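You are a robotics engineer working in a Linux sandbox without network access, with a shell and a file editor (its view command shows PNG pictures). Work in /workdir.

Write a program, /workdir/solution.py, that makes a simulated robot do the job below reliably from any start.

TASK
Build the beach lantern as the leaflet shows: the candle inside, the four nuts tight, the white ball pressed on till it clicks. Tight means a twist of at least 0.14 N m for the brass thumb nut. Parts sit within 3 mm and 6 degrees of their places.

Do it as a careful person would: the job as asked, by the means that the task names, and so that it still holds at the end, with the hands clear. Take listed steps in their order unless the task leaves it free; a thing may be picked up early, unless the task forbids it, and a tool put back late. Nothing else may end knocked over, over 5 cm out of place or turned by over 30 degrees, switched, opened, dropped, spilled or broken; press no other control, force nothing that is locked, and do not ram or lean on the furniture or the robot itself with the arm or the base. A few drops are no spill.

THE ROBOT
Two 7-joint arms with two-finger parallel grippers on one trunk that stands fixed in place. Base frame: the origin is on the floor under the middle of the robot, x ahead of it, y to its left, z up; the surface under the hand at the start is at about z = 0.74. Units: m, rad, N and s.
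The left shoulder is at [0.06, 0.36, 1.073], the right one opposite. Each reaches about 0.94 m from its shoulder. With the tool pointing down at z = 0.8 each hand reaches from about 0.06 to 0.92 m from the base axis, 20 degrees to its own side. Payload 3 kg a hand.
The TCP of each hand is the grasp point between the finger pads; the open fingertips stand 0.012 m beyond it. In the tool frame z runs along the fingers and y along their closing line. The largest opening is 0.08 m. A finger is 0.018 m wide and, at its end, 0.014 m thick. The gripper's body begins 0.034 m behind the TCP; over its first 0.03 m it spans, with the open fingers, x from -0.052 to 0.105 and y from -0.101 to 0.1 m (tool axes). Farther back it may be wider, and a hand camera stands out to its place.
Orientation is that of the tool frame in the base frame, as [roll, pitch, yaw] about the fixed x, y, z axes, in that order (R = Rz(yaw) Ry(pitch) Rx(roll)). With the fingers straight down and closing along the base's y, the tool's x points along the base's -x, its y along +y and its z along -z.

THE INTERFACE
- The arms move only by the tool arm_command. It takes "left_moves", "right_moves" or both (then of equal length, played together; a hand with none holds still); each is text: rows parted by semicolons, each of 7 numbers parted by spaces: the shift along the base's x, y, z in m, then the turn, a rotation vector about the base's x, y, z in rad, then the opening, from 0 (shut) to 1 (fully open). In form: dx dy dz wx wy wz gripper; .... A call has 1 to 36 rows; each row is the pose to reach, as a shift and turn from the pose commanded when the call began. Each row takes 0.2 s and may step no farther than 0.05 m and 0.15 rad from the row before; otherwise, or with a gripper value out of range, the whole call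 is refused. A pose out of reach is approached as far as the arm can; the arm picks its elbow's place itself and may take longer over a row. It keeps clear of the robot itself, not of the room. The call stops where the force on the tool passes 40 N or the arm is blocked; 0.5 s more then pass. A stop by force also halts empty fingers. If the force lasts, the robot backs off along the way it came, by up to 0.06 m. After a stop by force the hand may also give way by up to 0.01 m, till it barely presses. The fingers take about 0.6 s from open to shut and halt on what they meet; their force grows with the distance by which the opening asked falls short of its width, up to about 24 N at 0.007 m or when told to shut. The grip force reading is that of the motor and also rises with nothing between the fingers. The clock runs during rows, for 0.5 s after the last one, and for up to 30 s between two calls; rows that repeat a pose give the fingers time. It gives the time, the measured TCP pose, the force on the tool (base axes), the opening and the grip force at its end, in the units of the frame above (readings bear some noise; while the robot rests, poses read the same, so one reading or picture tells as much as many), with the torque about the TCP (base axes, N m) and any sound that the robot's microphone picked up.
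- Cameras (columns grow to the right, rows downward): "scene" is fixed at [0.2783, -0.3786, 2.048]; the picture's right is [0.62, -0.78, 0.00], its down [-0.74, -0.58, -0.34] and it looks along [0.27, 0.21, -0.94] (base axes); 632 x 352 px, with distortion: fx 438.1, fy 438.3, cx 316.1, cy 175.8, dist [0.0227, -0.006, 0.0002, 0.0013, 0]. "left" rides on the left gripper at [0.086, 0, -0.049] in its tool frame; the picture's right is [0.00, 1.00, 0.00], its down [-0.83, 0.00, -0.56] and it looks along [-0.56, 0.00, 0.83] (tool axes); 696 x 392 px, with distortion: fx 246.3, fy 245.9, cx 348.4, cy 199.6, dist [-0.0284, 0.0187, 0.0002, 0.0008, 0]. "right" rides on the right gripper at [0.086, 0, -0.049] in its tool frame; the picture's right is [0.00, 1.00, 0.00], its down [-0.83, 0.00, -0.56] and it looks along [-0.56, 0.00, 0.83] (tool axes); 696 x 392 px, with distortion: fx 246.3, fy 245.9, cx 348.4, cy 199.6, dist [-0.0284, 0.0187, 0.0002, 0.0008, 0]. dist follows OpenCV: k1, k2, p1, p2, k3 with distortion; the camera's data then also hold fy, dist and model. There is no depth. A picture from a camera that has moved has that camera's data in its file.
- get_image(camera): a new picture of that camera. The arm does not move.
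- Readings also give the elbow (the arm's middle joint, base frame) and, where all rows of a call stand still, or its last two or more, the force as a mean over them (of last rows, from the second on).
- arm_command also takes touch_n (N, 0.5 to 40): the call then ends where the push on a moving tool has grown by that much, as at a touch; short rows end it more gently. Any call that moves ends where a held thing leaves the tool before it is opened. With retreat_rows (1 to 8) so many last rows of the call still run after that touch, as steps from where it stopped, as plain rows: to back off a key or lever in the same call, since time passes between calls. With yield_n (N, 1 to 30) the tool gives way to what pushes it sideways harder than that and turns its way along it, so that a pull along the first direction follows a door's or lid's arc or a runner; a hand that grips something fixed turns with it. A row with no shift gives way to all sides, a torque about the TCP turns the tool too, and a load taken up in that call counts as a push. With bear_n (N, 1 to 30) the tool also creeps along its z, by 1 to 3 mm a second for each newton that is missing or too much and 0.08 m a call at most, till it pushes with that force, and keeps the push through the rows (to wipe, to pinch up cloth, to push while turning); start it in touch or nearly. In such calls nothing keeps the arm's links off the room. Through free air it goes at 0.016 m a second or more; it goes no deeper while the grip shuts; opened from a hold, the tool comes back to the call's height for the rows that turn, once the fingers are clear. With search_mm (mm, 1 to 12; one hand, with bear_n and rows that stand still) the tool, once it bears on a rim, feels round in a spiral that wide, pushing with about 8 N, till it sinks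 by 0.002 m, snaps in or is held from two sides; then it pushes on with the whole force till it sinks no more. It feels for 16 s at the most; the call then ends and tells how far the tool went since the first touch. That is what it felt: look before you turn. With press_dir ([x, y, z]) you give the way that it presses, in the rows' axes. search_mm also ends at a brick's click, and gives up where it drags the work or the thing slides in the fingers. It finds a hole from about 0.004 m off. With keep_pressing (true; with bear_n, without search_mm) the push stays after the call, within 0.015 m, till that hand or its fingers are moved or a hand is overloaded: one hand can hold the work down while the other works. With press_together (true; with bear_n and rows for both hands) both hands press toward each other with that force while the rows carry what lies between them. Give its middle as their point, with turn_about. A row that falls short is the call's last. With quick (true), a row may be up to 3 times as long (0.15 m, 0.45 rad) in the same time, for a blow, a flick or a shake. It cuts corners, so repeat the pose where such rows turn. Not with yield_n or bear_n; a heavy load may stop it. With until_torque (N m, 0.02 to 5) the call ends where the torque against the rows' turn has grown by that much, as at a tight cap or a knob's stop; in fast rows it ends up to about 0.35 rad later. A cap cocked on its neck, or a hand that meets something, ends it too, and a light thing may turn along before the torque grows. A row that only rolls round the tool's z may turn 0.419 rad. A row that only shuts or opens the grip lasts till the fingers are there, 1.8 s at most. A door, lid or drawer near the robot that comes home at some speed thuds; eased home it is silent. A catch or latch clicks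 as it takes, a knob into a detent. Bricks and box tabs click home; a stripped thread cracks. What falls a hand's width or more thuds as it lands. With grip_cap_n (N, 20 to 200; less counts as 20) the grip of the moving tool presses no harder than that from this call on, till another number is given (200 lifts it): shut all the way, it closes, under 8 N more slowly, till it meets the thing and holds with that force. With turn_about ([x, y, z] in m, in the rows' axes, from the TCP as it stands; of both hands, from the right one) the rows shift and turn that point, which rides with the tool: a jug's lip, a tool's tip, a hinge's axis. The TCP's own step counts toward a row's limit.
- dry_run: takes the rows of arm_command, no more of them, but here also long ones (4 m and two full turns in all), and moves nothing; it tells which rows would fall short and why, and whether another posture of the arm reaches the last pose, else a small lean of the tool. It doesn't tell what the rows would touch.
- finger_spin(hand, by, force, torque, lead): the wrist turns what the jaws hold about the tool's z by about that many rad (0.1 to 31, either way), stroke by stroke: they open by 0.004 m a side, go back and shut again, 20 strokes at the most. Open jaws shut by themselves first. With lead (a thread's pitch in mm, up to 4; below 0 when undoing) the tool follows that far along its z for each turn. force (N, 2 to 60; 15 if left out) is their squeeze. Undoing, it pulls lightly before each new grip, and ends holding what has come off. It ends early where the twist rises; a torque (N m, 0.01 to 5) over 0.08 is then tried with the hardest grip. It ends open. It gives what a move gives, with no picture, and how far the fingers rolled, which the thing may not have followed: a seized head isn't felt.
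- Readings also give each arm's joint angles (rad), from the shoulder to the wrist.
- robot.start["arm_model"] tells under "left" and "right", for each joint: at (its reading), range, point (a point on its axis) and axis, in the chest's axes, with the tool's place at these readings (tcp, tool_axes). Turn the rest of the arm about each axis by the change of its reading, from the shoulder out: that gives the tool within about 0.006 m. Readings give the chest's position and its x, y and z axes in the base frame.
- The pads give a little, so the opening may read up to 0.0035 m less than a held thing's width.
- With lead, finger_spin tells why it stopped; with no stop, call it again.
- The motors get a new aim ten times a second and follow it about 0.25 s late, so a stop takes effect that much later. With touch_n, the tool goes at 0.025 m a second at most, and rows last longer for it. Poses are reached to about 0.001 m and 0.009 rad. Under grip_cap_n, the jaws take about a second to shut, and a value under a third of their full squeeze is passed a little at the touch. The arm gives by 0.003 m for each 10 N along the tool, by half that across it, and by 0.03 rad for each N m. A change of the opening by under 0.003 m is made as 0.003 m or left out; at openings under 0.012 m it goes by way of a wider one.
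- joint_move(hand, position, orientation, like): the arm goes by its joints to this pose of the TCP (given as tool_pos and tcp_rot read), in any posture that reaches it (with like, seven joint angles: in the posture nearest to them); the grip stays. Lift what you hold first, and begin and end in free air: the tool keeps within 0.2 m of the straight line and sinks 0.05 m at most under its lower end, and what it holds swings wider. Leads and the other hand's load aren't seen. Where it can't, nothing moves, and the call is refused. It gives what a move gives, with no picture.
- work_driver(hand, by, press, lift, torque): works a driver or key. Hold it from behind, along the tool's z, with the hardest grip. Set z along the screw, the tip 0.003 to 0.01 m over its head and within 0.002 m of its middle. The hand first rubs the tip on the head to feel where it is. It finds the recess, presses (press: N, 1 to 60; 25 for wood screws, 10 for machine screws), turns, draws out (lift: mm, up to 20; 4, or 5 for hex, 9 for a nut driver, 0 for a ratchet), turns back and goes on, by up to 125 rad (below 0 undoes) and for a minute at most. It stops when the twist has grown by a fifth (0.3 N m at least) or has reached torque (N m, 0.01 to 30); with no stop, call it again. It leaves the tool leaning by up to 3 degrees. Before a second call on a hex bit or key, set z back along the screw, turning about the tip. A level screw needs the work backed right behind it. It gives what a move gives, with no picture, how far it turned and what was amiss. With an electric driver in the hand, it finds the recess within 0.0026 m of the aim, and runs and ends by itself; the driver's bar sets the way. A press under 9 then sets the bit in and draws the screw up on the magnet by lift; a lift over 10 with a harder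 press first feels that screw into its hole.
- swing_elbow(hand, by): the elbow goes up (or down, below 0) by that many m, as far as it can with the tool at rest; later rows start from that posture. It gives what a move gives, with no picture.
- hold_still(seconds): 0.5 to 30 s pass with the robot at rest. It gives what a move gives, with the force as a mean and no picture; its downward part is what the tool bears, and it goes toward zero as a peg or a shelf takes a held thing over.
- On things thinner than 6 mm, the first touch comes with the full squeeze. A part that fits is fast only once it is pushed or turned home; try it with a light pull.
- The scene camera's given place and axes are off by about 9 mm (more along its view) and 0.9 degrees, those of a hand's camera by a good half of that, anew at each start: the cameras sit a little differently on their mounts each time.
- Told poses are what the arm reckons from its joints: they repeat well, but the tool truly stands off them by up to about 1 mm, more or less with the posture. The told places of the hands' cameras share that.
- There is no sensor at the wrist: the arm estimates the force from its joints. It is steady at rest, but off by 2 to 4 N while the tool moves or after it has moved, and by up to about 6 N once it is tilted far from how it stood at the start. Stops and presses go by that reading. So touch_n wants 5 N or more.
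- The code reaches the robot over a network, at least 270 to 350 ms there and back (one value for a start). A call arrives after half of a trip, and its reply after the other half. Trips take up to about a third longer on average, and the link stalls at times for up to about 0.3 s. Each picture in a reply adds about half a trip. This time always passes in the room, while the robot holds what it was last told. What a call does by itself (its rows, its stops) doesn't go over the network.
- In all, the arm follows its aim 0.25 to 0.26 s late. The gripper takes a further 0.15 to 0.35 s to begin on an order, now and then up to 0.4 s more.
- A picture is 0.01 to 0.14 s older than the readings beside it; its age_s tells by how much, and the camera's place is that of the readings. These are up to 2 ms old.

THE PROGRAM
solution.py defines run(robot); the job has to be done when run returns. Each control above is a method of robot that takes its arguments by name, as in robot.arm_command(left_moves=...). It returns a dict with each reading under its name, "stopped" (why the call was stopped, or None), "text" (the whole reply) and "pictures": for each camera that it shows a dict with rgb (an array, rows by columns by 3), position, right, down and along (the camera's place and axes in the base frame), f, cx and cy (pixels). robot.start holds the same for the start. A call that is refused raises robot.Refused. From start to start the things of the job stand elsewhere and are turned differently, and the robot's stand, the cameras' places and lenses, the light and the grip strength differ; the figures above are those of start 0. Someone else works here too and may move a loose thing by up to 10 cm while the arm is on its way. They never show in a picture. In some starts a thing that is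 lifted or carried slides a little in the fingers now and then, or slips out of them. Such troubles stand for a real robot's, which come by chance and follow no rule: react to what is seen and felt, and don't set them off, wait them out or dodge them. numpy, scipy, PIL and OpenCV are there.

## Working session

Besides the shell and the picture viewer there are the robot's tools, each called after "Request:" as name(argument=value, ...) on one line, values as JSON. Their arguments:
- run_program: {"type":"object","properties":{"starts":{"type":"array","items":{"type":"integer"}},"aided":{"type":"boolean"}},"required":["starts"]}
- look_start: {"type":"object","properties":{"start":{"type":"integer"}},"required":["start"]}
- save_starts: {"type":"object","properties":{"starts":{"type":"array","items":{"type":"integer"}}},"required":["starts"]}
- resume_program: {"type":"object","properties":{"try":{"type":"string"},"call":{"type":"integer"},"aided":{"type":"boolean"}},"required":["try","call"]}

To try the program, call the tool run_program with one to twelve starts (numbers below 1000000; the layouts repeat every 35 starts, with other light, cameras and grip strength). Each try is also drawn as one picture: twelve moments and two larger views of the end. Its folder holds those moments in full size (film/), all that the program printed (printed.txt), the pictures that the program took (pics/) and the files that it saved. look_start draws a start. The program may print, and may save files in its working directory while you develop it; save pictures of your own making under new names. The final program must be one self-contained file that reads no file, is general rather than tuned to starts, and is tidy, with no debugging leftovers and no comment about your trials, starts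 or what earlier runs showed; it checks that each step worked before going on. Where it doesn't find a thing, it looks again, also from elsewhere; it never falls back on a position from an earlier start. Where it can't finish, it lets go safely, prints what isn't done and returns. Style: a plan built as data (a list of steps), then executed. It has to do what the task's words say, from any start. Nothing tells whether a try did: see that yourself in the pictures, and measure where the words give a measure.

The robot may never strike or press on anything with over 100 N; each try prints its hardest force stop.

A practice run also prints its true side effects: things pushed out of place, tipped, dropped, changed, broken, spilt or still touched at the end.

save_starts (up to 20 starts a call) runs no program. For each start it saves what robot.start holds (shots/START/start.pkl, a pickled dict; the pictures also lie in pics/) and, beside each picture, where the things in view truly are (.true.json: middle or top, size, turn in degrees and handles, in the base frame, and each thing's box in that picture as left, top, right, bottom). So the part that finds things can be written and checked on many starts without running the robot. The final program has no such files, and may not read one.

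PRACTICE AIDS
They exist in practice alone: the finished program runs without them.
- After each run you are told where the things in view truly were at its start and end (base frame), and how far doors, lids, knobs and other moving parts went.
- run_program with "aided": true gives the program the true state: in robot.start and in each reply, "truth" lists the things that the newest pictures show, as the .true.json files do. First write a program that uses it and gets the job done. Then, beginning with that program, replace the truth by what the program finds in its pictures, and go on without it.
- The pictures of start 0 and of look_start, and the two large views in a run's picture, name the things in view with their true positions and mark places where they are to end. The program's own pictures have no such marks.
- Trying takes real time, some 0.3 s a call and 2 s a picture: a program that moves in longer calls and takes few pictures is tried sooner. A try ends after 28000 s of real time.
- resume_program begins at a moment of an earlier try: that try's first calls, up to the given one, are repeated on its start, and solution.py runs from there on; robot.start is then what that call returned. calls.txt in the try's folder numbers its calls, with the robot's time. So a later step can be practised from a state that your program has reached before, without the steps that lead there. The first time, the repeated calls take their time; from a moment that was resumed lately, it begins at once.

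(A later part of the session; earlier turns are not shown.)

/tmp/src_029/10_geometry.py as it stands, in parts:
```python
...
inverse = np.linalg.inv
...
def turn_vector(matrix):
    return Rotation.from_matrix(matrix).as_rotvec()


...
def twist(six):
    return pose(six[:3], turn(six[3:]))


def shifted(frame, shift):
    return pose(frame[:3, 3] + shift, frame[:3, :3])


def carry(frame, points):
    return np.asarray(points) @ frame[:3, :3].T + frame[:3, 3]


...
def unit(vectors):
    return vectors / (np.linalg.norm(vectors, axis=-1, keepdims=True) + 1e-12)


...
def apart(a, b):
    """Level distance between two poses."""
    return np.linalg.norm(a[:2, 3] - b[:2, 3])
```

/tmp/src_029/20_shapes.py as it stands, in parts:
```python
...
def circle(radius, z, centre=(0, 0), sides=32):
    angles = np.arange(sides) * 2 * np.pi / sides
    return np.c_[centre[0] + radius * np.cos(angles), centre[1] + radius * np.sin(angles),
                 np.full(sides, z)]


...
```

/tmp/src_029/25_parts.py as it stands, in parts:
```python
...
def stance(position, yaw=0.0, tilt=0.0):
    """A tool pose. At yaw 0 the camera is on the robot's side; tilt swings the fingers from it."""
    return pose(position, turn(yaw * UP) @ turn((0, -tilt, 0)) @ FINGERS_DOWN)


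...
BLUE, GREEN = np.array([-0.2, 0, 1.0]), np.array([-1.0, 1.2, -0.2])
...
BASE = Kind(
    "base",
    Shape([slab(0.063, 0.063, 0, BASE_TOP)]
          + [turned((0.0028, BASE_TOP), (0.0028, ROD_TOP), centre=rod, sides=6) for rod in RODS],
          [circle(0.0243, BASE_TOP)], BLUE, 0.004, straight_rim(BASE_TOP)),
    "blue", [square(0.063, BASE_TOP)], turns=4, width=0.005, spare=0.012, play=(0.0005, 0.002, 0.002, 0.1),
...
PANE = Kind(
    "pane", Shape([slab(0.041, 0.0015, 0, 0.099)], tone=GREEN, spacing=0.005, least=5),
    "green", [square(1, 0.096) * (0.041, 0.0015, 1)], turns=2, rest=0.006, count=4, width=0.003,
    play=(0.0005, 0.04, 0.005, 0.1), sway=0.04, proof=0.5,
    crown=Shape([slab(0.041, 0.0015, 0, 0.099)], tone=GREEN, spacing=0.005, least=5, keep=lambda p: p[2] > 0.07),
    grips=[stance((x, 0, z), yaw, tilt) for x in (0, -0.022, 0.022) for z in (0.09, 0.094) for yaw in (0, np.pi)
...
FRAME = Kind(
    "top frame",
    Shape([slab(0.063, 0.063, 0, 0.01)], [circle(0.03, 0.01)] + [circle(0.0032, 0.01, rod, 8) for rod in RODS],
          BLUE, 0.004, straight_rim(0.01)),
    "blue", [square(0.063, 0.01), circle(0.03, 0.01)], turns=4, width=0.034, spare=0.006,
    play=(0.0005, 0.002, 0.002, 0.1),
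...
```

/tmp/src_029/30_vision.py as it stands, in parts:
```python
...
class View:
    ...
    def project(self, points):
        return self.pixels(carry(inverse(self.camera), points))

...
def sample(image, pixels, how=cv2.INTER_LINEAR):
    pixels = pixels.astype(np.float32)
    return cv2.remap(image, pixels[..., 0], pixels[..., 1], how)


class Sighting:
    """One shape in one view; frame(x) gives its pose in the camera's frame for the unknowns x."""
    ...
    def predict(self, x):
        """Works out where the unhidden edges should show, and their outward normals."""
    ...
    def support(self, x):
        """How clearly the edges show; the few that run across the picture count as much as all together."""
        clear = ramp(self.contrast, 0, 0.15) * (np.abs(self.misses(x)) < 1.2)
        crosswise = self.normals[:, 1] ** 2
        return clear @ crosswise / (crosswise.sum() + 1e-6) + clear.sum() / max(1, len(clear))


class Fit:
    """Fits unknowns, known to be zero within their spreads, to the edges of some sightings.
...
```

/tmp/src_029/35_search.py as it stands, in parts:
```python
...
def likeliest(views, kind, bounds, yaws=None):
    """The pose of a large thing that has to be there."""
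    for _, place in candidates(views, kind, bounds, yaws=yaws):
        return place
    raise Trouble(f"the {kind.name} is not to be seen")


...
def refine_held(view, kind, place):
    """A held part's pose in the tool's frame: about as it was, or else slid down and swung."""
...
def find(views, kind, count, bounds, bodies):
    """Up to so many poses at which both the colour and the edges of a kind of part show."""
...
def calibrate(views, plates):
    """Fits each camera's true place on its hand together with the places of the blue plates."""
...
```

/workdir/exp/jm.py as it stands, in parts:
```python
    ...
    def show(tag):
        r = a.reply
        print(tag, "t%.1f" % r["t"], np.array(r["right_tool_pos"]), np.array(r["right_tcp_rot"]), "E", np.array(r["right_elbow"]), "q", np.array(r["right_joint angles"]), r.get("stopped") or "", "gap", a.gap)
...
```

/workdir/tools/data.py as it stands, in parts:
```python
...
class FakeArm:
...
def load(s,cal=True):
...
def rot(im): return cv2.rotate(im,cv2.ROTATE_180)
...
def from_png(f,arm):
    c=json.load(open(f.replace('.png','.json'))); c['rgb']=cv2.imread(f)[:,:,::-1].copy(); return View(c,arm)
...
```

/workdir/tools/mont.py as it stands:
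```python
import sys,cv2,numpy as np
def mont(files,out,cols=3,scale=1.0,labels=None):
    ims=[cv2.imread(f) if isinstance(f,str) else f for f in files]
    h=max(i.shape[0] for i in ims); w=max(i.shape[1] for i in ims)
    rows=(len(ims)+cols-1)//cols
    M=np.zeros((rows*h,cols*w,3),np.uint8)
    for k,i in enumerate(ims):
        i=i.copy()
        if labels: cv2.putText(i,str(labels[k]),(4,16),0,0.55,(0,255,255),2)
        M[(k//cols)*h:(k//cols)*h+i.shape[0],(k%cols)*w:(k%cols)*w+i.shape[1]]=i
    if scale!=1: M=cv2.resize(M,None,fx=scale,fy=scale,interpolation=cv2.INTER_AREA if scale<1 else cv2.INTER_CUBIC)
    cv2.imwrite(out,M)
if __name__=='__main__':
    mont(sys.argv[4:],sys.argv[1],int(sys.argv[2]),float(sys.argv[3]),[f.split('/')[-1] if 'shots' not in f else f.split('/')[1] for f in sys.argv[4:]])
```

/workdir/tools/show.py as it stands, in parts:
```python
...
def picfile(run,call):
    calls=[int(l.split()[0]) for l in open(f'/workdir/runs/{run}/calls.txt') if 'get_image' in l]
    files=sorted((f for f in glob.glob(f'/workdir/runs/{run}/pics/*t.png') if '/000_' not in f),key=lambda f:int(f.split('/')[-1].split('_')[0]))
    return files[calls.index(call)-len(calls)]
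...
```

```bash
cd /workdir; ls runs/029_start208 runs/029_start208/pics | head -30; cat runs/029_start208/printed.txt; cat tools/show.py; cat dev/95_dev.py; cat tools/build.py
```

```text
runs/029_start208:
calls.txt
film
film.png
pics
printed.txt
solution.py

runs/029_start208/pics:
000_left.json
000_left.png
000_right.json
000_right.png
000_scene.json
000_scene.png
006_left.json
006_left.png
009_left.json
009_left.png
011_left.json
011_left.png
015_left.json
015_left.png
017_left.json
017_left.png
021_right.json
021_right.png
024_right.json
024_right.png
029_right.json
Could not slide pane 1 into its grooves: the pane won't go in.
Could not slide pane 1 into its grooves: the pane won't go in.
Could not slide pane 1 into its grooves: the pane won't go in.
Could not slide pane 1 into its grooves: the pane won't go in.
Could not slide pane 1 into its grooves: the pane won't go in.
Could not slide pane 1 into its grooves: the pane won't go in.
Not done: slide pane 1 into its grooves; slide pane 2 into its grooves; slide pane 3 into its grooves; slide pane 4 into its grooves; lay the top frame on; screw nut 1 on; screw nut 2 on; screw nut 3 on; screw nut 4 on; tighten nut 1; tighten nut 2; tighten nut 3; tighten nut 4; set the hood into the frame; set the ball on the hood's pin; press the ball till it clicks.
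"""show.py RUN fit [fit ...]   overlays; 'cNNN' shows a whole picture"""
exec(open('/workdir/tools/data.py').read())
KINDS={k.name:k for k in (BASE,ROD,CUP,CANDLE,POST,PANE,FRAME,NUT,HOOD,BALL)}
def dev(run): return pickle.load(open(f'/workdir/runs/{run}/dev.pkl','rb'))
def getview(run,info):
    call,name,gap,me,wood=info; a=FakeArm(name); a.gap=gap; a.mount_error=me; a.wood=wood
    v=from_png(picfile(run,call),a); v.call=call; return v
def picfile(run,call):
    calls=[int(l.split()[0]) for l in open(f'/workdir/runs/{run}/calls.txt') if 'get_image' in l]
    files=sorted((f for f in glob.glob(f'/workdir/runs/{run}/pics/*t.png') if '/000_' not in f),key=lambda f:int(f.split('/')[-1].split('_')[0]))
    return files[calls.index(call)-len(calls)]
def dots(v,P,size=440):
    c=np.round((P.min(0)+P.max(0))/2); half=int(np.ptp(P,axis=0).max()/2+14); scale=size/(2*half+1)
    im=cv2.resize(cv2.getRectSubPix(np.clip(bgr(v)*1.2,0,255).astype('u1'),(2*half+1,2*half+1),tuple(c.astype(float))),(size,size),interpolation=cv2.INTER_CUBIC)
    for p in P: cv2.circle(im,tuple((((p-c+half+0.5)*scale-0.5)*4).round().astype(int)),4,(255,0,255),-1,cv2.LINE_AA,2)
    return rot(im)
def tile(v,K,pl,size=440):
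    s=Sighting(v,K.shape,lambda x:inverse(v.camera)@pl); P=s.predict(None)
    c=np.round((P.min(0)+P.max(0))/2); half=int(np.ptp(P,axis=0).max()/2+12)
    return cv2.resize(overlay(v,[(K.shape,pl)],half,size/(2*half+1),centre=c),(size,size))
if __name__=='__main__':
    ims=[];L=[]
    for a in sys.argv[1:]:
        if '_' in a: run=a; D=dev(run); continue
        if a[0]=='c': ims.append(rot(cv2.imread(picfile(run,int(a[1:])))))
        elif D['fits'][int(a)][0]=='group':
            how,infos,parts,around,_=D['fits'][int(a)]; v=getview(run,infos[-1]); P=[Part(KINDS[n],p) for n,p in parts]; A=P+[Part(KINDS[n],p) for n,p in around]
            px=np.vstack([Sighting(v,q.kind.shape,lambda x:inverse(v.camera)@q.place,[b for o in A if o is not q and o.kind is not BASE for b in o.bodies()]).predict(None) for q in P])
            ims.append(dots(v,px))
        else:
            how,infos,kind,p0,p1=D['fits'][int(a)]; ims.append(tile(getview(run,infos[-1]),KINDS[kind],p1))
        L.append(run[-2:]+':'+a)
    mont(ims,'/workdir/view/a.png',2 if any(i.shape[1]>500 for i in ims) else 3,1.0,L)


# ---- dev harness ----
import resource, pickle, base64, zlib, time, traceback
np.set_printoptions(precision=4, suppress=True, linewidth=200)
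KINDS = {k.name: k for k in (BASE, ROD, CUP, CANDLE, POST, PANE, FRAME, NUT, HOOD, BALL, LEAFLET, STRIP)}
LATER = 0
RESUME = None
STOP_AFTER = None
DEV = dict(calls=0, t=0.0, fits=[], states={})

def log(*a):
    with open("log.txt", "a") as f:
        print("[%d %.0f]" % (DEV["calls"], DEV["t"]), *a, file=f)

class Counted:
    def __init__(s, robot): s.robot = robot; s.start = robot.start; s.Refused = robot.Refused
    def __getattr__(s, name):
        def call(**k):
            r = getattr(s.robot, name)(**k); DEV["calls"] += 1; DEV["t"] = r.get("t", DEV["t"])
            if name == "get_image":
                for p in r["pictures"].values(): p["call"] = DEV["calls"]
            else:
                h = k.get("hand") or ("left" if "left_moves" in k else "right")
                opts = {a: b for a, b in k.items() if not a.endswith("_moves") and a not in ("hand", "position", "orientation", "like", "lead", "force")}
                extra = {a: b for a, b in r.items() if not a.startswith(("left", "right", "chest", "stopped", "head")) and a not in ("t", "text", "pictures", "truth")}
                DEV.setdefault("trace", []).append((DEV["calls"], h, name, r[h + "_tool_pos"], r[h + "_tcp_rot"], r[h + "_elbow"], r[h + "_joint angles"], r[h + "_contact_force"], r[h + "_finger_gap"]))
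                for key in [key for key in extra if key.startswith(("hardest", "stops so far"))]:
                    if DEV.get(key) == extra[key]: del extra[key]
                    else: DEV[key] = extra[key]
                if set(opts) - {"touch_n"} or r.get("stopped") or extra:
                    why = r.get("stopped") or ""
                    log(h[0].upper(), "" if name == "arm_command" else name, opts if opts != {"touch_n": 6} else "", mm(r[h + "_tool_pos"]), "F", mm(r[h + "_contact_force"], 1),
                        "gap", r[h + "_finger_gap"], "TOUCH" if "as much as was asked" in why else why, extra or "")
            if r.get("truth"):
                DEV["truth"] = r["truth"]; DEV.setdefault("truths", {})[DEV["calls"]] = r["truth"] if name == "get_image" else None
            return r
        return call

_view_init = View.__init__
def _vi(self, picture, arm):
    _view_init(self, picture, arm); self.call = picture.get("call")
View.__init__ = _vi

def mm(v, k=1e3): return ",".join("%g" % (round(x * k, 1) + 0.0) for x in v)
def six(m): return mm(m[:3, 3]) + " " + mm(np.degrees(turn_vector(m[:3, :3])), 1)
def vinfo(v): return (v.call, v.arm.name, v.gap, v.arm.mount_error, v.arm.wood)
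_refine, _refine_held = refine, refine_held
def refine(views, kind, place, spreads, windows=(5, 3, 2, 1.5), bodies=()):
    out, fit = _refine(views, kind, place, spreads, windows, bodies)
    if len(views) < 4 and DEV.get("on") and not DEV.get("quiet"):
        DEV["fits"].append(("stand", [vinfo(v) for v in views], kind.name, place, out))
        log("f%d" % (len(DEV["fits"]) - 1), kind.name, mm(out[:3, 3]), "y%.1f" % np.degrees(yaw_of(out)), "d%.1f" % (1e3 * apart(place, out)), "sh %.2f" % fit.shares[-1], fit.count)
    return out, fit
def refine_held(view, kind, place):
    out = _refine_held(view, kind, place)
    DEV["fits"].append(("held", [vinfo(view)], kind.name, view.tool @ place, view.tool @ out))
    log("f%d" % (len(DEV["fits"]) - 1), "held", kind.name, "d", six(out @ inverse(place)), "gap", view.gap)
    return out
_together = refine_together
def refine_together(views, parts, about, spreads, windows, around):
    change, fit = _together(views, parts, about, spreads, windows, around)
    DEV["fits"].append(("group", [vinfo(v) for v in views], [(p.kind.name, change @ p.place) for p in parts], [(p.kind.name, p.place) for p in around if p not in parts], None))
    w = change @ about
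    if not DEV.get("quiet"): log("f%d" % (len(DEV["fits"]) - 1), "lantern" if spreads[0] > 0.002 else "guide", mm(w[:2, 3]), "y%.1f" % np.degrees(yaw_of(w)), "d", mm((w - about)[:2, 3]), "sh %.2f" % fit.share, fit.count)
    return change, fit
_identify = Scene.identify
def _id(self, views, held=()):
    on = DEV.get("on"); DEV["on"] = False
    _identify(self, views, held); DEV["on"] = on
    DEV.setdefault("surveys", []).append([vinfo(v) for v in views])
    log("FOUND", " ".join("%s:%.0f,%.0f" % (p.kind.name[-4:] + ("" if p.stands else "/%.2f" % lean_of(p.place)), *p.place[:2, 3] * 1e3) for p in self.loose))
Scene.identify = _id
def _quiet(f, tell):
    def g(*a):
        q = DEV.get("quiet"); DEV["quiet"] = True
        try: out = f(*a)
        finally: DEV["quiet"] = q
        if not q and DEV.get("on"): tell(out, *a)
        return out
    return g
refine_found = _quiet(refine_found, lambda out, views, kind, *a: log("found %s %s lean %.2f sh %.2f" % (kind.name, mm(out[0][:3, 3]), lean_of(out[0]), out[1].share)))
_righting = best_righting
def best_righting(scene, arms, part):
    t = _righting(scene, arms, part)
    if t:
        a, b = t.part.place @ t.grip, t.goal @ t.grip
        log("RIGHTING", part.kind.name, t.arm.name, "cost %.1f lean %.2f>%.2f" % (t.cost, lean_of(t.part.place), lean_of(t.goal)), *("| %s z %s bend %.2f roll %.2f turn %.2f" % (mm(p[:3, 3]), mm(p[:3, 2], 1), q.bend, q.roll, q.turn) for p in (a, b) for q in [t.arm.posture(p)]))
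    return t
Scene.find_lantern = _quiet(Scene.find_lantern, lambda out, sc, *a: log("f%d" % (len(DEV["fits"]) - 1), "LANTERN", mm(sc.origin[:2, 3]), "y%.1f" % np.degrees(yaw_of(sc.origin))))
_offer = Builder.offer
def _of(self, seat):
    arm = _offer(self, seat); log("PROUD %s %.1f" % (seat.kind.name, 1e3 * (arm.tool[2, 3] - DEV["seated"][2, 3]))); return arm
Builder.offer = _of
_filled = Scene.shows_filled
def _fi(self, views, seat):
    DEV["quiet"] = True
    place = self.origin @ seat.place
    out, fit = _refine(views, seat.kind, place, (0.001, 0.001, 0.001, FIXED, FIXED, FIXED), (3, 2, 1.5), [b for p in self.lantern for b in p.bodies()])
    DEV["fits"].append(("stand", [vinfo(v) for v in views], seat.kind.name, place, out))
    ok = _filled(self, views, seat); DEV["quiet"] = False
    log("f%d" % (len(DEV["fits"]) - 1), "FILLED", seat.kind.name, ok, "%.2f" % fit.share, np.round(fit.shares, 2), fit.count, "d", mm((out - place)[:3, 3])); return ok
Scene.shows_filled = _fi
_line_up = Builder.line_up
def _lu(self, *a):
    s = _line_up(self, *a); DEV["seated"] = s; log("seated", mm(s[:3, 3]), "left to go", mm((s[:3, 3] - a[0].tool[:3, 3])[:2]), "rot", mm(np.degrees(turn_vector(s[:3, :3] @ a[0].tool[:3, :3].T)), 1), a[3] if any(a[3]) else ""); return s
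Builder.line_up = _lu

def dump_state(b):
    sc = b.scene
    P = lambda p: {**vars(p), "kind": p.kind.name}
    return dict(arms=[{k: v for k, v in vars(a).items() if k not in ("robot", "reply", "held")} for a in b.arms],
                loose=[P(p) for p in sc.loose], lantern=[P(p) for p in sc.lantern],
                fixtures=[(s.corners, p) for s, p in sc.fixtures],
                overviews=b.overviews, rest={k: v for k, v in vars(sc).items() if k not in ("loose", "lantern", "fixtures")})
def load_state(b, d):
    sc = b.scene
    P = lambda p: Part(**{**p, "kind": KINDS[p["kind"]]})
    for a, v in zip(b.arms, d["arms"]): vars(a).update(v)
    sc.loose = [P(p) for p in d["loose"]]; sc.lantern = [P(p) for p in d["lantern"]]
    sc.fixtures = [(Solid(c), p) for c, p in d["fixtures"]]; vars(sc).update(d["rest"]); b.overviews = d.get("overviews", 1)

def _wrap(k, name, action):
    def step(b, *args):
        log("STEP", k, name)
        try:
            action(b, *args)
            DEV["states"][k + 1] = (DEV["calls"], dump_state(b))
        except Exception as e:
            log("RAISED", repr(e) if isinstance(e, Trouble) else traceback.format_exc()); raise
        finally:
            DEV["on"] = True
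            pickle.dump(DEV, open("dev.pkl", "wb"))
    return step
_plan, _run = plan, run
def run(robot):
    steps = [(name, _wrap(k, name, action), *rest) for k, (name, action, *rest) in enumerate(_plan())]
    first = 0
    if RESUME:
        first, calls, state = pickle.loads(zlib.decompress(base64.b64decode(RESUME)))
        DEV["calls"] = calls; DEV["on"] = True
        init = Builder.__init__
        def resumed(self, robot):
            pics = {h: robot.get_image(camera=h) for h in ("left", "right")}
            robot.start = {**robot.robot.hold_still(seconds=0.5), "pictures": {h: r["pictures"][h] for h, r in pics.items()}}
            init(self, robot); load_state(self, state)
            if LATER:
                DEV["calls"] = LATER
                for a in self.arms: a.note(robot.start); a.tool = a.reading @ a.bias
                self.look_again()
            for _, _, *rest in steps[:first]:
                for seat in rest:
                    seat.part = min((p for p in self.scene.lantern if p.kind is seat.kind), key=lambda p: apart(p.place, self.scene.origin @ seat.place))
        Builder.__init__ = resumed
    globals()["plan"] = lambda: steps[first:STOP_AFTER] + steps[-1:] * bool(STOP_AFTER)
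    _run(Counted(robot))
    log("END", resource.getrusage(resource.RUSAGE_SELF).ru_maxrss // 1024, "MB")
"""build.py [final] [stop=N] [from=RUNDIR:STEP] [extra=file]"""
import sys,glob,pickle,base64,zlib
o=dict((a.split('=',1)+[1])[:2] for a in sys.argv[1:])
s=''.join(open(f).read() for f in sorted(glob.glob('/workdir/src/*.py')))
if 'final' not in o:
    d=open('/workdir/dev/95_dev.py').read()
    if 'stop' in o: d=d.replace('STOP_AFTER = None','STOP_AFTER = '+o['stop'])
    if 'from' in o:
        r,k=o['from'].split(':'); calls,state=pickle.load(open(f'/workdir/runs/{r}/dev.pkl','rb'))['states'][int(k)]
        d=d.replace('RESUME = None','RESUME = %r'%base64.b64encode(zlib.compress(pickle.dumps((int(k),calls,state)))))
        print('resume',r,'call',calls)
    if 'extra' in o: s+=open(o['extra']).read()
    s+=d
open('/workdir/solution.py','w').write(s); compile(s,'solution.py','exec')
```

```bash
cd /workdir; wc -l runs/029_start208/calls.txt; sed -n 1,5p runs/029_start208/calls.txt | cut -c1-300; echo; awk 'NR>=195 && NR<=290' runs/029_start208/calls.txt | cut -c1-220; cat tools/tr.py
```

```text
686 runs/029_start208/calls.txt
1 1.5 s arm_command
2 3.9 s arm_command
3 5.7 s joint_move
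4 8.5 s arm_command
5 8.8 s get_image

195 436.6 s arm_command
196 438.0 s arm_command
197 440.8 s arm_command
198 446.7 s arm_command
199 447.0 s get_image
200 448.7 s arm_command
201 449.0 s get_image
202 451.7 s arm_command
203 452.0 s get_image
204 455.1 s arm_command
205 463.1 s arm_command
206 465.1 s arm_command
207 465.4 s get_image
208 466.8 s arm_command
209 468.5 s arm_command
210 468.8 s get_image
211 471.0 s arm_command
212 471.3 s get_image
213 478.3 s arm_command
214 479.6 s joint_move
215 486.0 s arm_command
216 486.4 s get_image
217 489.8 s arm_command
218 490.2 s get_image
219 492.4 s arm_command
220 493.9 s arm_command
221 496.7 s arm_command
222 500.6 s arm_command
223 500.9 s get_image
224 503.4 s arm_command
225 503.8 s get_image
226 506.5 s arm_command
227 506.8 s get_image
228 509.6 s arm_command
229 511.2 s arm_command
230 511.6 s get_image
231 513.6 s arm_command
232 515.6 s arm_command
233 515.9 s get_image
234 518.5 s arm_command
235 518.8 s get_image
236 521.5 s arm_command
237 521.9 s get_image
238 523.8 s arm_command
239 524.1 s get_image
240 525.7 s arm_command
241 527.7 s arm_command
242 528.1 s get_image
243 530.6 s arm_command
244 530.9 s get_image
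245 533.6 s arm_command
246 533.9 s get_image
247 535.5 s arm_command
248 535.9 s get_image
249 537.5 s arm_command
250 539.5 s arm_command
251 539.9 s get_image
252 542.4 s arm_command
253 542.8 s get_image
254 545.5 s arm_command
255 545.8 s get_image
256 548.6 s arm_command
257 550.5 s arm_command
258 550.9 s get_image
259 553.1 s arm_command
260 555.1 s arm_command
261 555.4 s get_image
262 557.9 s arm_command
263 558.3 s get_image
264 560.9 s arm_command
265 561.3 s get_image
266 563.4 s arm_command
267 563.7 s get_image
268 565.5 s arm_command
269 567.6 s arm_command
270 567.9 s get_image
271 570.4 s arm_command
272 570.7 s get_image
273 573.4 s arm_command
274 573.7 s get_image
275 576.1 s arm_command
276 576.5 s get_image
277 578.3 s arm_command
278 580.1 s arm_command
279 586.6 s arm_command
280 587.0 s get_image
281 590.6 s arm_command
282 591.0 s get_image
283 593.8 s arm_command
284 594.1 s get_image
285 597.0 s arm_command
286 597.3 s get_image
287 601.0 s arm_command
288 601.3 s get_image
289 604.1 s arm_command
290 608.2 s arm_command
import pickle,sys,numpy as np
from scipy.spatial.transform import Rotation as R
np.set_printoptions(precision=2,suppress=True,linewidth=200)
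D=pickle.load(open(f'/workdir/runs/{sys.argv[1]}/dev.pkl','rb'))
a,b=int(sys.argv[2]),int(sys.argv[3]); hand=sys.argv[4] if len(sys.argv)>4 else 'right'
for c,h,name,p,rot,el,j,F,gap in D['trace']:
    if a<=c<=b and h==hand:
        M=R.from_euler('xyz',rot).as_matrix()
        print(c,name[:5],np.array(p),'yaw %.2f'%np.arctan2(-M[0,1],M[1,1]),'z',M[:,2],'el',np.array(el),'j',np.array(j))
```

```bash
cd /workdir; cat tools/data.py; python3 tools/show.py 2>/dev/null; cat > /tmp/sh.py <<'E'
import sys
exec(open('/workdir/tools/show.py').read().split("if __name__")[0])
run=sys.argv[1]
ims=[rot(cv2.imread(picfile(run,int(c)))) for c in sys.argv[2:]]
mont(ims,'/workdir/view/a.png',2,1.0,sys.argv[2:])
E
python3 /tmp/sh.py 029_start208 223 225 227 230 233 237
```

```text
import pickle,sys,glob,time,os
sys.path.insert(0,'/workdir/tools')
exec(''.join(open(f).read() for f in sorted(glob.glob('/workdir/src/*.py'))))
from mont import mont
np.set_printoptions(precision=3,suppress=True,linewidth=200)
SETS={s:'007' for s in (0,1,3,9,11,21)}; SETS.update({s:'008' for s in (4,7,10,13,16,19,22,25,27,30,32)})
class FakeArm:
    def __init__(s,name): s.name=name; s.gap=0.08; s.mount=MOUNT; s.mount_error=np.eye(4); s.held=None; s.wood=unit(np.array([1.0,0.62,0.27]))
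def load(s,cal=True):
    log,truth=pickle.load(open(f'/workdir/runs/{SETS[s]}_start{s}/log.pkl','rb'))
    arms={h:FakeArm(h) for h in('left','right')}; V=[]
    for tag,h,c,r in log:
        if tag not in('survey','cal'): continue
        arms[h].gap=r[h+'_finger_gap']; v=View(c,arms[h]); v.tag=tag; v.h=h; v.r=r; V.append(v)
    if cal:
        E=pickle.load(open('/workdir/tools/E2.pkl','rb'))
        for h in arms: arms[h].mount_error=twist(E[s,h])
    return V,arms,truth
def tp(truth,n,k=0):
    t=[t for t in truth if t['name']==n][k]; return upright(*t['centre'][:2],t['foot_top_z'][0],np.radians(t['yaw']))
def bgr(v): return (v.light**(1/2.2)*255+0.5).astype(np.uint8)[:,:,::-1].copy()
def rot(im): return cv2.rotate(im,cv2.ROTATE_180)
import json
def from_png(f,arm):
    c=json.load(open(f.replace('.png','.json'))); c['rgb']=cv2.imread(f)[:,:,::-1].copy(); return View(c,arm)
def overlay(v,items,half=45,scale=6,gain=1.2,centre=None,blockers=()):
    """items: (shape, world pose)"""
    P=[]
    for sh,pl in items:
        s=Sighting(v,sh,lambda x:inverse(v.camera)@pl,blockers); P.append(s.predict(None))
    P=np.vstack(P)
    c=np.round((P.min(0)+P.max(0))/2) if centre is None else np.array(centre,float)
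    if half is None: half=int(np.ptp(P,axis=0).max()/2+8); scale=480/(2*half+1)
    im=cv2.getRectSubPix(np.clip(bgr(v)*gain,0,255).astype('u1'),(2*half+1,2*half+1),tuple(c.astype(float)))
    im=cv2.resize(im,None,fx=scale,fy=scale,interpolation=cv2.INTER_CUBIC)
    for p in P: cv2.circle(im,tuple((((p-c+half+0.5)*scale-0.5)*4).round().astype(int)),4,(255,0,255),-1,cv2.LINE_AA,2)
    return rot(im)
```

View /workdir/view/a.png

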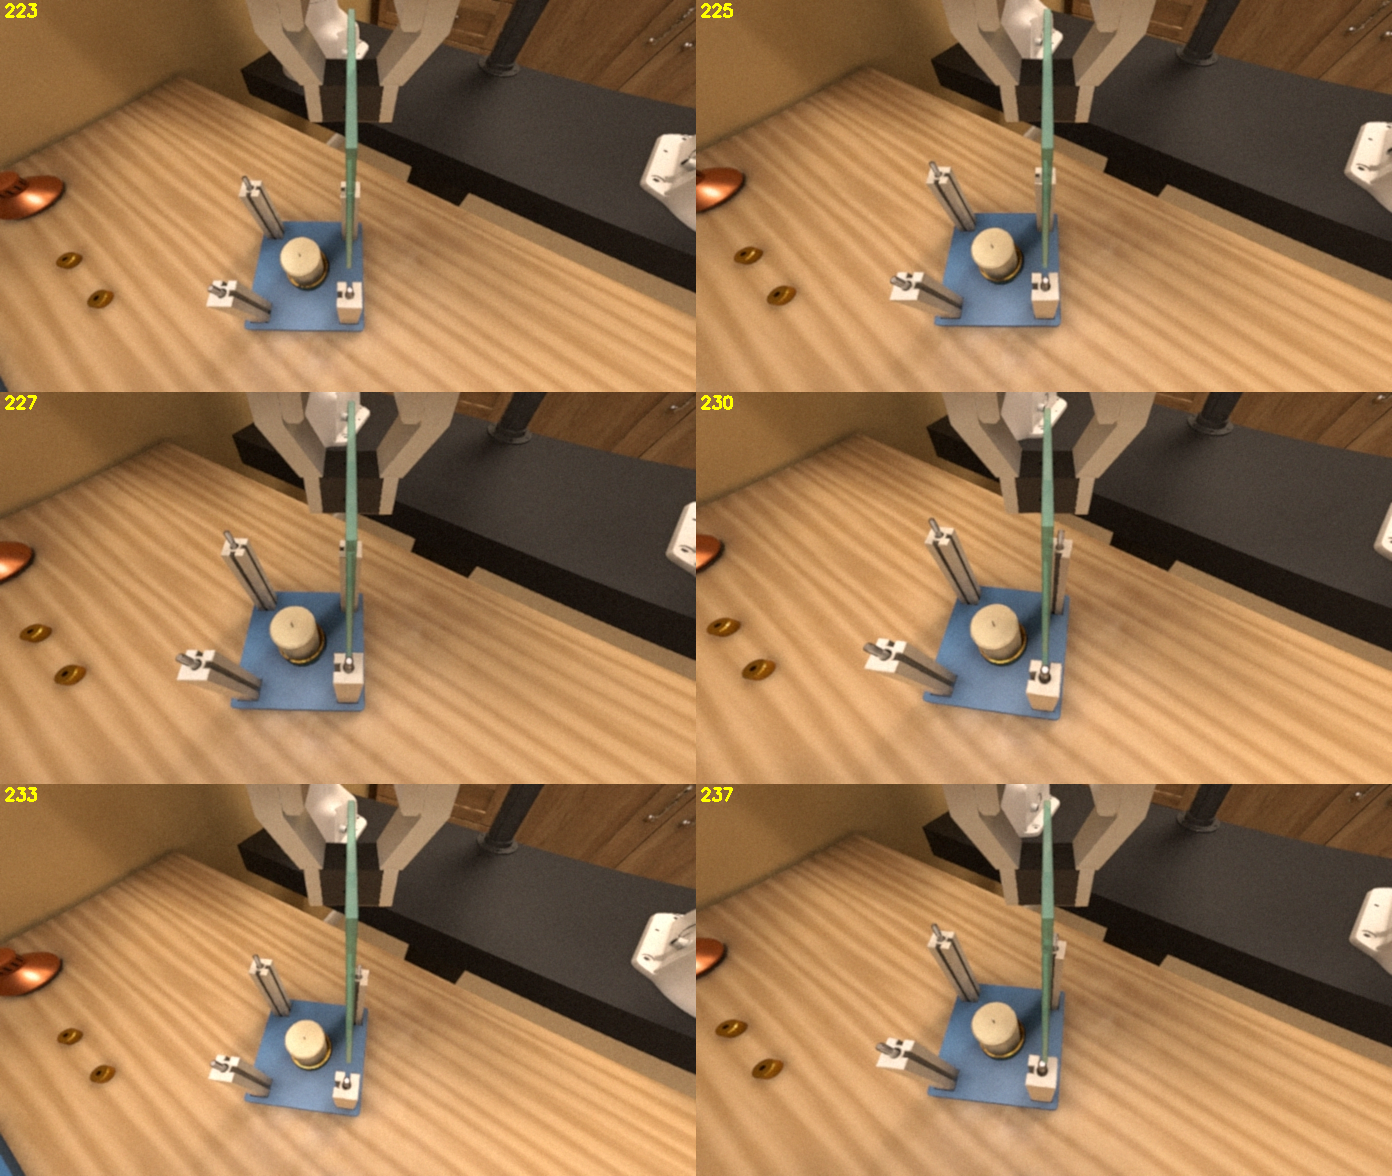

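```bash
cd /workdir; cat > /tmp/off.py <<'E'
import sys
exec(open('/workdir/tools/show.py').read().split("if __name__")[0])
def mm(v, k=1e3): return ",".join("%g" % (round(x * k, 1) + 0.0) for x in v)
def six(m): return mm(m[:3, 3]) + " " + mm(np.degrees(turn_vector(m[:3, :3])), 1)
class Off:
    def __init__(s,run):
        s.run=run; s.arms={h:FakeArm(h) for h in('left','right')}
        s.calls=[int(l.split()[0]) for l in open(f'/workdir/runs/{run}/calls.txt') if 'get_image' in l]
        f=f'/tmp/cal_{run}.pkl'
        if os.path.exists(f):
            d=pickle.load(open(f,'rb'))
            for h,a in s.arms.items(): a.mount_error,a.wood=d[h]
        else:
            V=[s.view(c) for c in s.calls[:19]]
            for a in s.arms.values(): a.wood=unit(np.median([v.wood for v in V[:9] if v.arm is a],axis=0))
            plates=[(kind, likeliest(V[:9], kind, ((0.3, 1.0), (-0.6, 0.36)))) for kind in (BASE, FRAME)]
            print('cal',calibrate(V,plates).share)
            pickle.dump({h:(a.mount_error,a.wood) for h,a in s.arms.items()},open(f,'wb'))
    def view(s,c,gap=0.08):
        f=picfile(s.run,c); a=s.arms['left' if 'left' in f else 'right']; a.gap=gap
        v=from_png(f,a); v.call=c; return v
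E
cat > /tmp/a.py <<'E'
exec(open('/tmp/off.py').read())
O=Off('029_start208')
for c in O.calls:
    if 214<c<330:
        v=O.view(c,0.003); t=v.tool
        print(c,v.arm.name,mm(t[:3,3]),'yaw %.2f'%np.degrees(np.arctan2(-t[0,1],t[1,1])),'z',t[:3,2])
E
python3 /tmp/a.py
```

```text
cal 0.897119341563786
216 left 735.1,157.6,896.1 yaw -166.38 z [-0.003 -0.001 -1.   ]
218 left 735.8,155.8,855.6 yaw -166.70 z [ 0.001  0.003 -1.   ]
223 left 415.8,-41,997 yaw -148.19 z [ 0.008 -0.001 -1.   ]
225 left 416.3,-40.1,979 yaw -148.70 z [ 0.014  0.005 -1.   ]
227 left 418,-39.7,958.1 yaw -148.10 z [ 0.028  0.02  -0.999]
230 left 418.4,-39,947.3 yaw -147.98 z [ 0.037  0.022 -0.999]
233 left 417.4,-38.8,999.1 yaw -148.36 z [ 0.029  0.023 -0.999]
235 left 417.6,-37.9,983 yaw -149.30 z [ 0.037  0.023 -0.999]
237 left 418.9,-35.9,961.7 yaw -149.28 z [ 0.036  0.022 -0.999]
239 left 418.6,-36.3,960.6 yaw -149.19 z [ 0.042  0.027 -0.999]
242 left 419.2,-35.4,1002.3 yaw -149.29 z [ 0.037  0.02  -0.999]
244 left 420.1,-36.1,983.7 yaw -149.28 z [ 0.036  0.02  -0.999]
246 left 419.4,-36,961 yaw -149.28 z [ 0.037  0.02  -0.999]
248 left 419.8,-35.8,960.9 yaw -149.25 z [ 0.038  0.021 -0.999]
251 left 417.2,-37.2,1002 yaw -149.28 z [ 0.044  0.025 -0.999]
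253 left 415.1,-38.1,982.3 yaw -149.30 z [ 0.044  0.025 -0.999]
255 left 414.8,-38.7,960.1 yaw -149.28 z [ 0.044  0.025 -0.999]
258 left 415.1,-39.1,941.8 yaw -149.27 z [ 0.049  0.024 -0.998]
261 left 415.5,-37.3,1002 yaw -149.26 z [ 0.05   0.024 -0.998]
263 left 417.8,-37.7,983.7 yaw -149.27 z [ 0.05   0.025 -0.998]
265 left 418.8,-37.3,961.7 yaw -149.79 z [ 0.038  0.025 -0.999]
267 left 418.8,-37.6,959.4 yaw -149.54 z [ 0.042  0.027 -0.999]
270 left 418,-37.2,1002.6 yaw -150.00 z [ 0.032  0.017 -0.999]
272 left 418.7,-35.4,985 yaw -149.63 z [ 0.059  0.031 -0.998]
274 left 416.3,-36.6,962.6 yaw -149.63 z [ 0.059  0.031 -0.998]
276 left 415.7,-37.1,958.1 yaw -149.60 z [ 0.06   0.033 -0.998]
280 left 410.7,10.6,1050 yaw 14.11 z [-0.002  0.003 -1.   ]
282 left 709.7,10,1049.3 yaw 14.53 z [-0.001 -0.002 -1.   ]
284 left 709.8,159.5,1050.4 yaw 14.55 z [-0.001 -0.001 -1.   ]
286 left 710.2,311.1,1050 yaw 14.42 z [-0.     0.003 -1.   ]
288 left 409.9,259.5,1049.9 yaw 13.92 z [ 0.003  0.003 -1.   ]
291 right 409.8,-129.2,1049.5 yaw 14.50 z [-0.002  0.001 -1.   ]
293 right 710.5,-130.2,1050.4 yaw 14.48 z [-0.002  0.002 -1.   ]
297 right 750,-339.5,1049.8 yaw 14.51 z [ 0.     0.002 -1.   ]
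299 right 410.2,-339.9,1050.1 yaw 13.96 z [ 0.    -0.004 -1.   ]
302 left 423.8,-29.5,1003.5 yaw -154.61 z [ 0.056  0.031 -0.998]
304 left 423.5,-31.2,984.2 yaw -154.59 z [ 0.056  0.031 -0.998]
306 left 422.5,-30.9,962.5 yaw -154.59 z [ 0.056  0.031 -0.998]
308 left 422.3,-31.4,959.7 yaw -154.57 z [ 0.057  0.032 -0.998]
311 left 421.6,-30,1002.9 yaw -154.60 z [ 0.056  0.018 -0.998]
313 left 423,-30.1,984.8 yaw -154.59 z [ 0.056  0.018 -0.998]
315 left 422.6,-29.6,962.2 yaw -154.60 z [ 0.056  0.018 -0.998]
317 left 422.7,-29.8,959.8 yaw -154.58 z [ 0.056  0.019 -0.998]
320 left 421.9,-30.2,1003.2 yaw -155.15 z [ 0.052  0.023 -0.998]
322 left 424.6,-29.7,984.4 yaw -155.15 z [ 0.052  0.023 -0.998]
324 left 424.1,-29.7,962.7 yaw -154.62 z [ 0.065  0.034 -0.997]
326 left 423.6,-29.9,959.5 yaw -154.56 z [ 0.07   0.038 -0.997]
329 left 422.1,-30.5,1004.2 yaw -154.56 z [ 0.061  0.022 -0.998]
```

```bash
cd /workdir; cat > /tmp/a.py <<'E'
exec(open('/tmp/off.py').read())
O=Off('029_start208')
ims=[];L=[]
v=O.view(218,0.019)
pl=find([O.view(216,0.019),v],PANE,4,((0.6,0.9),(0.0,0.35)),[])
for p in pl: print(six(p), six(inverse(v.tool)@p))
p=min(pl,key=lambda p:apart(p,v.tool))
place=inverse(stance((0,0,0.09),0))
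for c in (223,225,227,230,233,235,237,239,242,244):
    v=O.view(c,0.003)
    out=refine_held(v,PANE,place)
    print(c,six(out@inverse(place)),'| abs',six(out@stance((0,0,0.09),0)), 'world lean',(v.tool@out)[:3,2])
    place=out
    if c in (223,225,227,233):
        s=Sighting(v,PANE.shape,lambda x:inverse(v.camera)@v.tool@out); P=s.predict(None)
        im=cv2.resize(bgr(v)[100:392,300:400],None,fx=4,fy=4,interpolation=cv2.INTER_CUBIC)
        for q in P: cv2.circle(im,tuple((((q-(300,100)+0.5)*4-0.5)*4).round().astype(int)),4,(255,0,255),-1,cv2.LINE_AA,2)
        ims.append(rot(im));L.append(str(c))
mont(ims,'/workdir/view/a.png',4,1.0,L)
E
python3 /tmp/a.py
```

```text
747.2,108.5,746.2 -1.4,-0.1,13.5 0,49,109.2 178.4,-0.3,0.2
735.6,155.9,746.1 -2.2,-0.1,13.5 -0.3,0.2,109.4 177.7,-0.2,0.3
724,204.5,746.2 -2.2,-0.1,13.5 -0.4,-49.8,109.5 177.7,-0.3,0.4
759.1,59.6,746.6 -1.8,-0.2,13.5 0.4,99.3,108.7 178.1,-0.4,0.2
223 -0.9,0.6,0.9 0,-1.2,0 | abs -0.9,0.6,0.9 0,-1.2,0 world lean [0.009 0.012 1.   ]
225 0,0.1,0 0.1,0,-0.1 | abs -0.9,0.7,0.9 0,-1.2,-0.1 world lean [0.004 0.005 1.   ]
227 0.8,-0.1,-0.6 0,0.4,0.1 | abs 0,0.7,0.4 0.1,-0.8,0 world lean [-0.016 -0.014  1.   ]
230 1.9,0.1,0.6 0,1.8,0 | abs 1.9,0.7,1 0.1,1,0 world lean [-0.052 -0.033  0.998]
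233 -1.2,0,0.9 -0.2,-0.5,0 | abs 0.7,0.7,1.9 -0.1,0.6,0 world lean [-0.038 -0.028  0.999]
235 -1.6,0,1.1 -0.1,-1.2,0.1 | abs -0.9,0.7,3.1 -0.2,-0.7,0.1 world lean [-0.028 -0.014  1.   ]
237 0.6,0,1.2 0.2,-1.5,0 | abs -0.4,0.7,4.3 0.1,-2.2,0.1 world lean [-0.003 -0.004  1.   ]
239 -0.2,0,-0.1 0.1,-0.1,0 | abs -0.6,0.7,4.2 0.2,-2.3,0.1 world lean [-0.007 -0.009  1.   ]
242 0.5,0,0 -0.1,0.1,0 | abs -0.1,0.7,4.2 0.1,-2.2,0.1 world lean [-0.003 -0.001  1.   ]
244 0.3,0,0 0,-0.4,-0.1 | abs 0.2,0.7,4.2 0.1,-2.6,0 world lean [0.003 0.001 1.   ]
```

View /workdir/view/a.png

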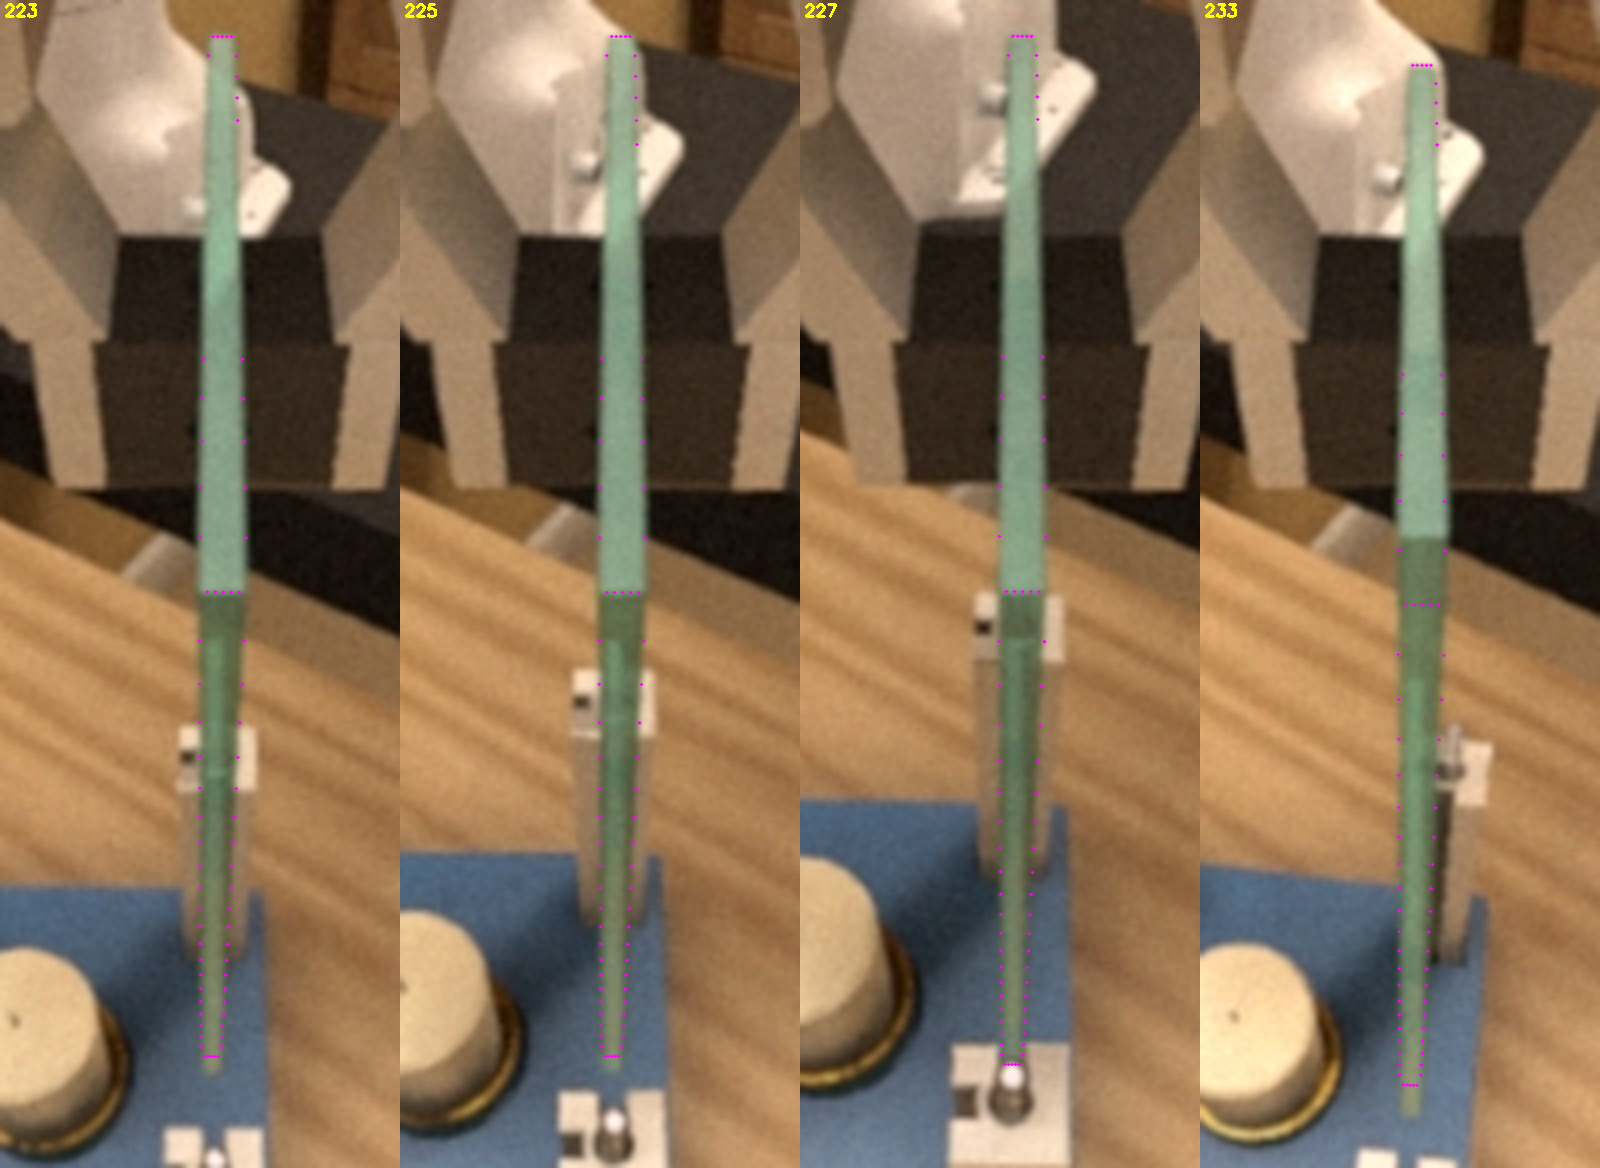

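```bash
cd /workdir; cat > /tmp/a.py <<'E'
exec(open('/tmp/off.py').read())
O=Off('029_start208')
place=inverse(stance((0,0,0.09),0))
for c in (223,233):
    v=O.view(c,0.003)
    pts=v.project(carry(v.tool@place,[(0.041,0,0.099),(-0.041,0,0.099),(-0.041,0,0),(0.041,0,0)]))
    print(pts)
    for q in pts[:3]:
        x=q[0]-1
        ys=np.arange(int(q[1])-12,int(q[1])+13)
        col=np.array([sample(v.light,np.array([[[x+d,y] for y in ys]],float))[0] for d in (-0.8,0,0.8)]).mean(0)
        br=np.linalg.norm(col,axis=1).mean()+0.01
        print('y0',ys[0]); print(' tone',np.round(np.diff(col,axis=0)@GREEN/br,2)); print(' lum ',np.round(np.diff(col,axis=0).sum(1)/br,2))
    tool = inverse(view.camera) @ view.tool if 0 else inverse(v.camera)@v.tool
    down=-v.tool[2,:3]
    def attempt(start, spreads, windows):
        s = Sighting(v, PANE.shape, lambda x: tool @ twist(x) @ start)
        fit = Fit([s], spreads, windows)
        print('  sup %.2f sur %.1f'%(s.support(fit.x),fit.surprise), six(twist(fit.x)@start@inverse(place)))
    attempt(place, (0.0007, 0.0005, 0.0004, 0.006, 0.006, 0.006), (4, 3, 2, 1.5))
    for slide in np.arange(0,0.02,0.003): attempt(shifted(place,slide*down),(0.0015, 0.0005, 0.002, 0.006, 0.04, 0.006), (6, 4, 3, 2, 1.5))
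E
python3 /tmp/a.py
```

```text
[[342.407 381.982]
 [340.988 246.444]
 [345.572 123.73 ]
 [345.146 230.923]]
y0 369
 tone [-0.03 -0.01 -0.02 -0.05 -0.03 -0.01 -0.01  0.01  0.01 -0.01 -0.03 -0.05 -0.1  -0.1  -0.07 -0.05 -0.01 -0.   -0.   -0.    0.01  0.01  0.33  0.  ]
 lum  [-0.43 -0.22 -0.04 -0.01 -0.03  0.03  0.    0.03 -0.06 -0.11  0.15 -0.09 -0.13 -0.31 -0.19  0.02  0.01  0.03  0.   -0.04  0.06  0.04 -1.36  0.  ]
y0 234
 tone [ 0.   -0.    0.01 -0.01 -0.01  0.01  0.01  0.03  0.05  0.1   0.09  0.01 -0.02 -0.02  0.   -0.    0.02 -0.   -0.01 -0.   -0.02 -0.02  0.    0.  ]
 lum  [-0.05 -0.05  0.05 -0.02  0.04  0.03  0.01  0.12  0.37  0.77  0.44  0.03 -0.13 -0.14  0.    0.04 -0.   -0.03 -0.05 -0.08  0.01  0.11 -0.03 -0.05]
y0 111
 tone [ 0.03  0.01 -0.03  0.02  0.01  0.01 -0.01  0.01  0.01 -0.02 -0.02 -0.03 -0.01  0.   -0.   -0.    0.03  0.   -0.   -0.01  0.01  0.02  0.01  0.01]
 lum  [ 0.01 -0.04 -0.11 -0.02  0.05  0.06 -0.15  0.03  0.14 -0.03 -0.04 -0.04  0.19  0.07  0.03  0.01  0.01 -0.04 -0.07 -0.01  0.03 -0.04 -0.01 -0.03]
  sup 1.18 sur 3.9 0.4,0.7,0.1 0,-0.4,0
  sup 1.22 sur 2.5 -0.9,0.6,0.9 0,-1.2,0
  sup 0.99 sur 4.0 -2.2,0.6,4 0,0.7,0.1
  sup 0.74 sur 2.5 -0.2,0.6,4.6 0,-1.3,0.1
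  sup 0.63 sur 1.9 -0.1,0.5,8.3 -0.1,-1.1,0.2
  sup 0.60 sur 2.7 0.2,0.5,12.9 -0.1,2.4,0.2
  sup 0.58 sur 4.9 2.5,0.5,13.5 0,0.5,0.2
  sup 0.58 sur 2.1 0.8,0.5,17.7 0,1,0.2
[[342.407 381.982]
 [340.988 246.444]
 [345.572 123.73 ]
 [345.146 230.923]]
y0 369
 tone [ 0.01 -0.02 -0.   -0.01 -0.06 -0.12 -0.09 -0.03  0.03  0.05  0.02 -0.01 -0.07 -0.06 -0.02  0.   -0.   -0.01 -0.01  0.    0.    0.    0.3   0.  ]
 lum  [ 0.07 -0.03 -0.   -0.01  0.38  0.75  0.82 -0.11 -0.86 -1.13 -0.91 -0.26  0.23  0.18  0.1  -0.01  0.    0.03  0.05 -0.   -0.06  0.03 -1.16  0.  ]
y0 234
 tone [ 0.02  0.01  0.01 -0.    0.03 -0.02  0.02 -0.   -0.01  0.02 -0.   -0.02 -0.01  0.   -0.    0.01  0.01  0.01  0.02  0.02  0.    0.03  0.07  0.13]
 lum  [ 0.01  0.07 -0.04 -0.09  0.   -0.08 -0.    0.08  0.12 -0.02 -0.03 -0.09  0.    0.2  -0.01 -0.12  0.03  0.03 -0.06 -0.01 -0.08  0.1   0.79  1.2 ]
y0 111
 tone [ 0.01 -0.   -0.01  0.    0.    0.02  0.02 -0.   -0.    0.02 -0.01 -0.02 -0.01  0.02  0.   -0.02  0.02 -0.    0.01 -0.01  0.03  0.    0.05 -0.02]
 lum  [ 0.01  0.12 -0.   -0.01 -0.05  0.02 -0.01  0.02  0.07 -0.07  0.06 -0.03 -0.08  0.    0.04 -0.03  0.02  0.03 -0.04 -0.05  0.02 -0.   -0.06 -0.11]
  sup 0.75 sur 2.9 -0.4,0.7,0 -0.1,0,0
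  sup 0.73 sur 3.1 0.4,0.7,-0.6 0,1.3,0
  sup 0.89 sur 2.3 0.4,0.7,2.1 -0.1,0.7,0
  sup 0.76 sur 2.0 -0.3,0.6,7.2 -0.1,0.1,0.2
  sup 0.76 sur 2.2 -0.4,0.6,7.3 -0.1,0.1,0.2
  sup 0.71 sur 2.4 -1.1,0.6,13.3 0,-0.6,0.3
  sup 0.64 sur 2.2 -1.9,0.4,16.1 -0.1,-0.5,0.2
  sup 0.62 sur 1.8 -1,0.5,18.5 -0.1,-1.7,0.2
```

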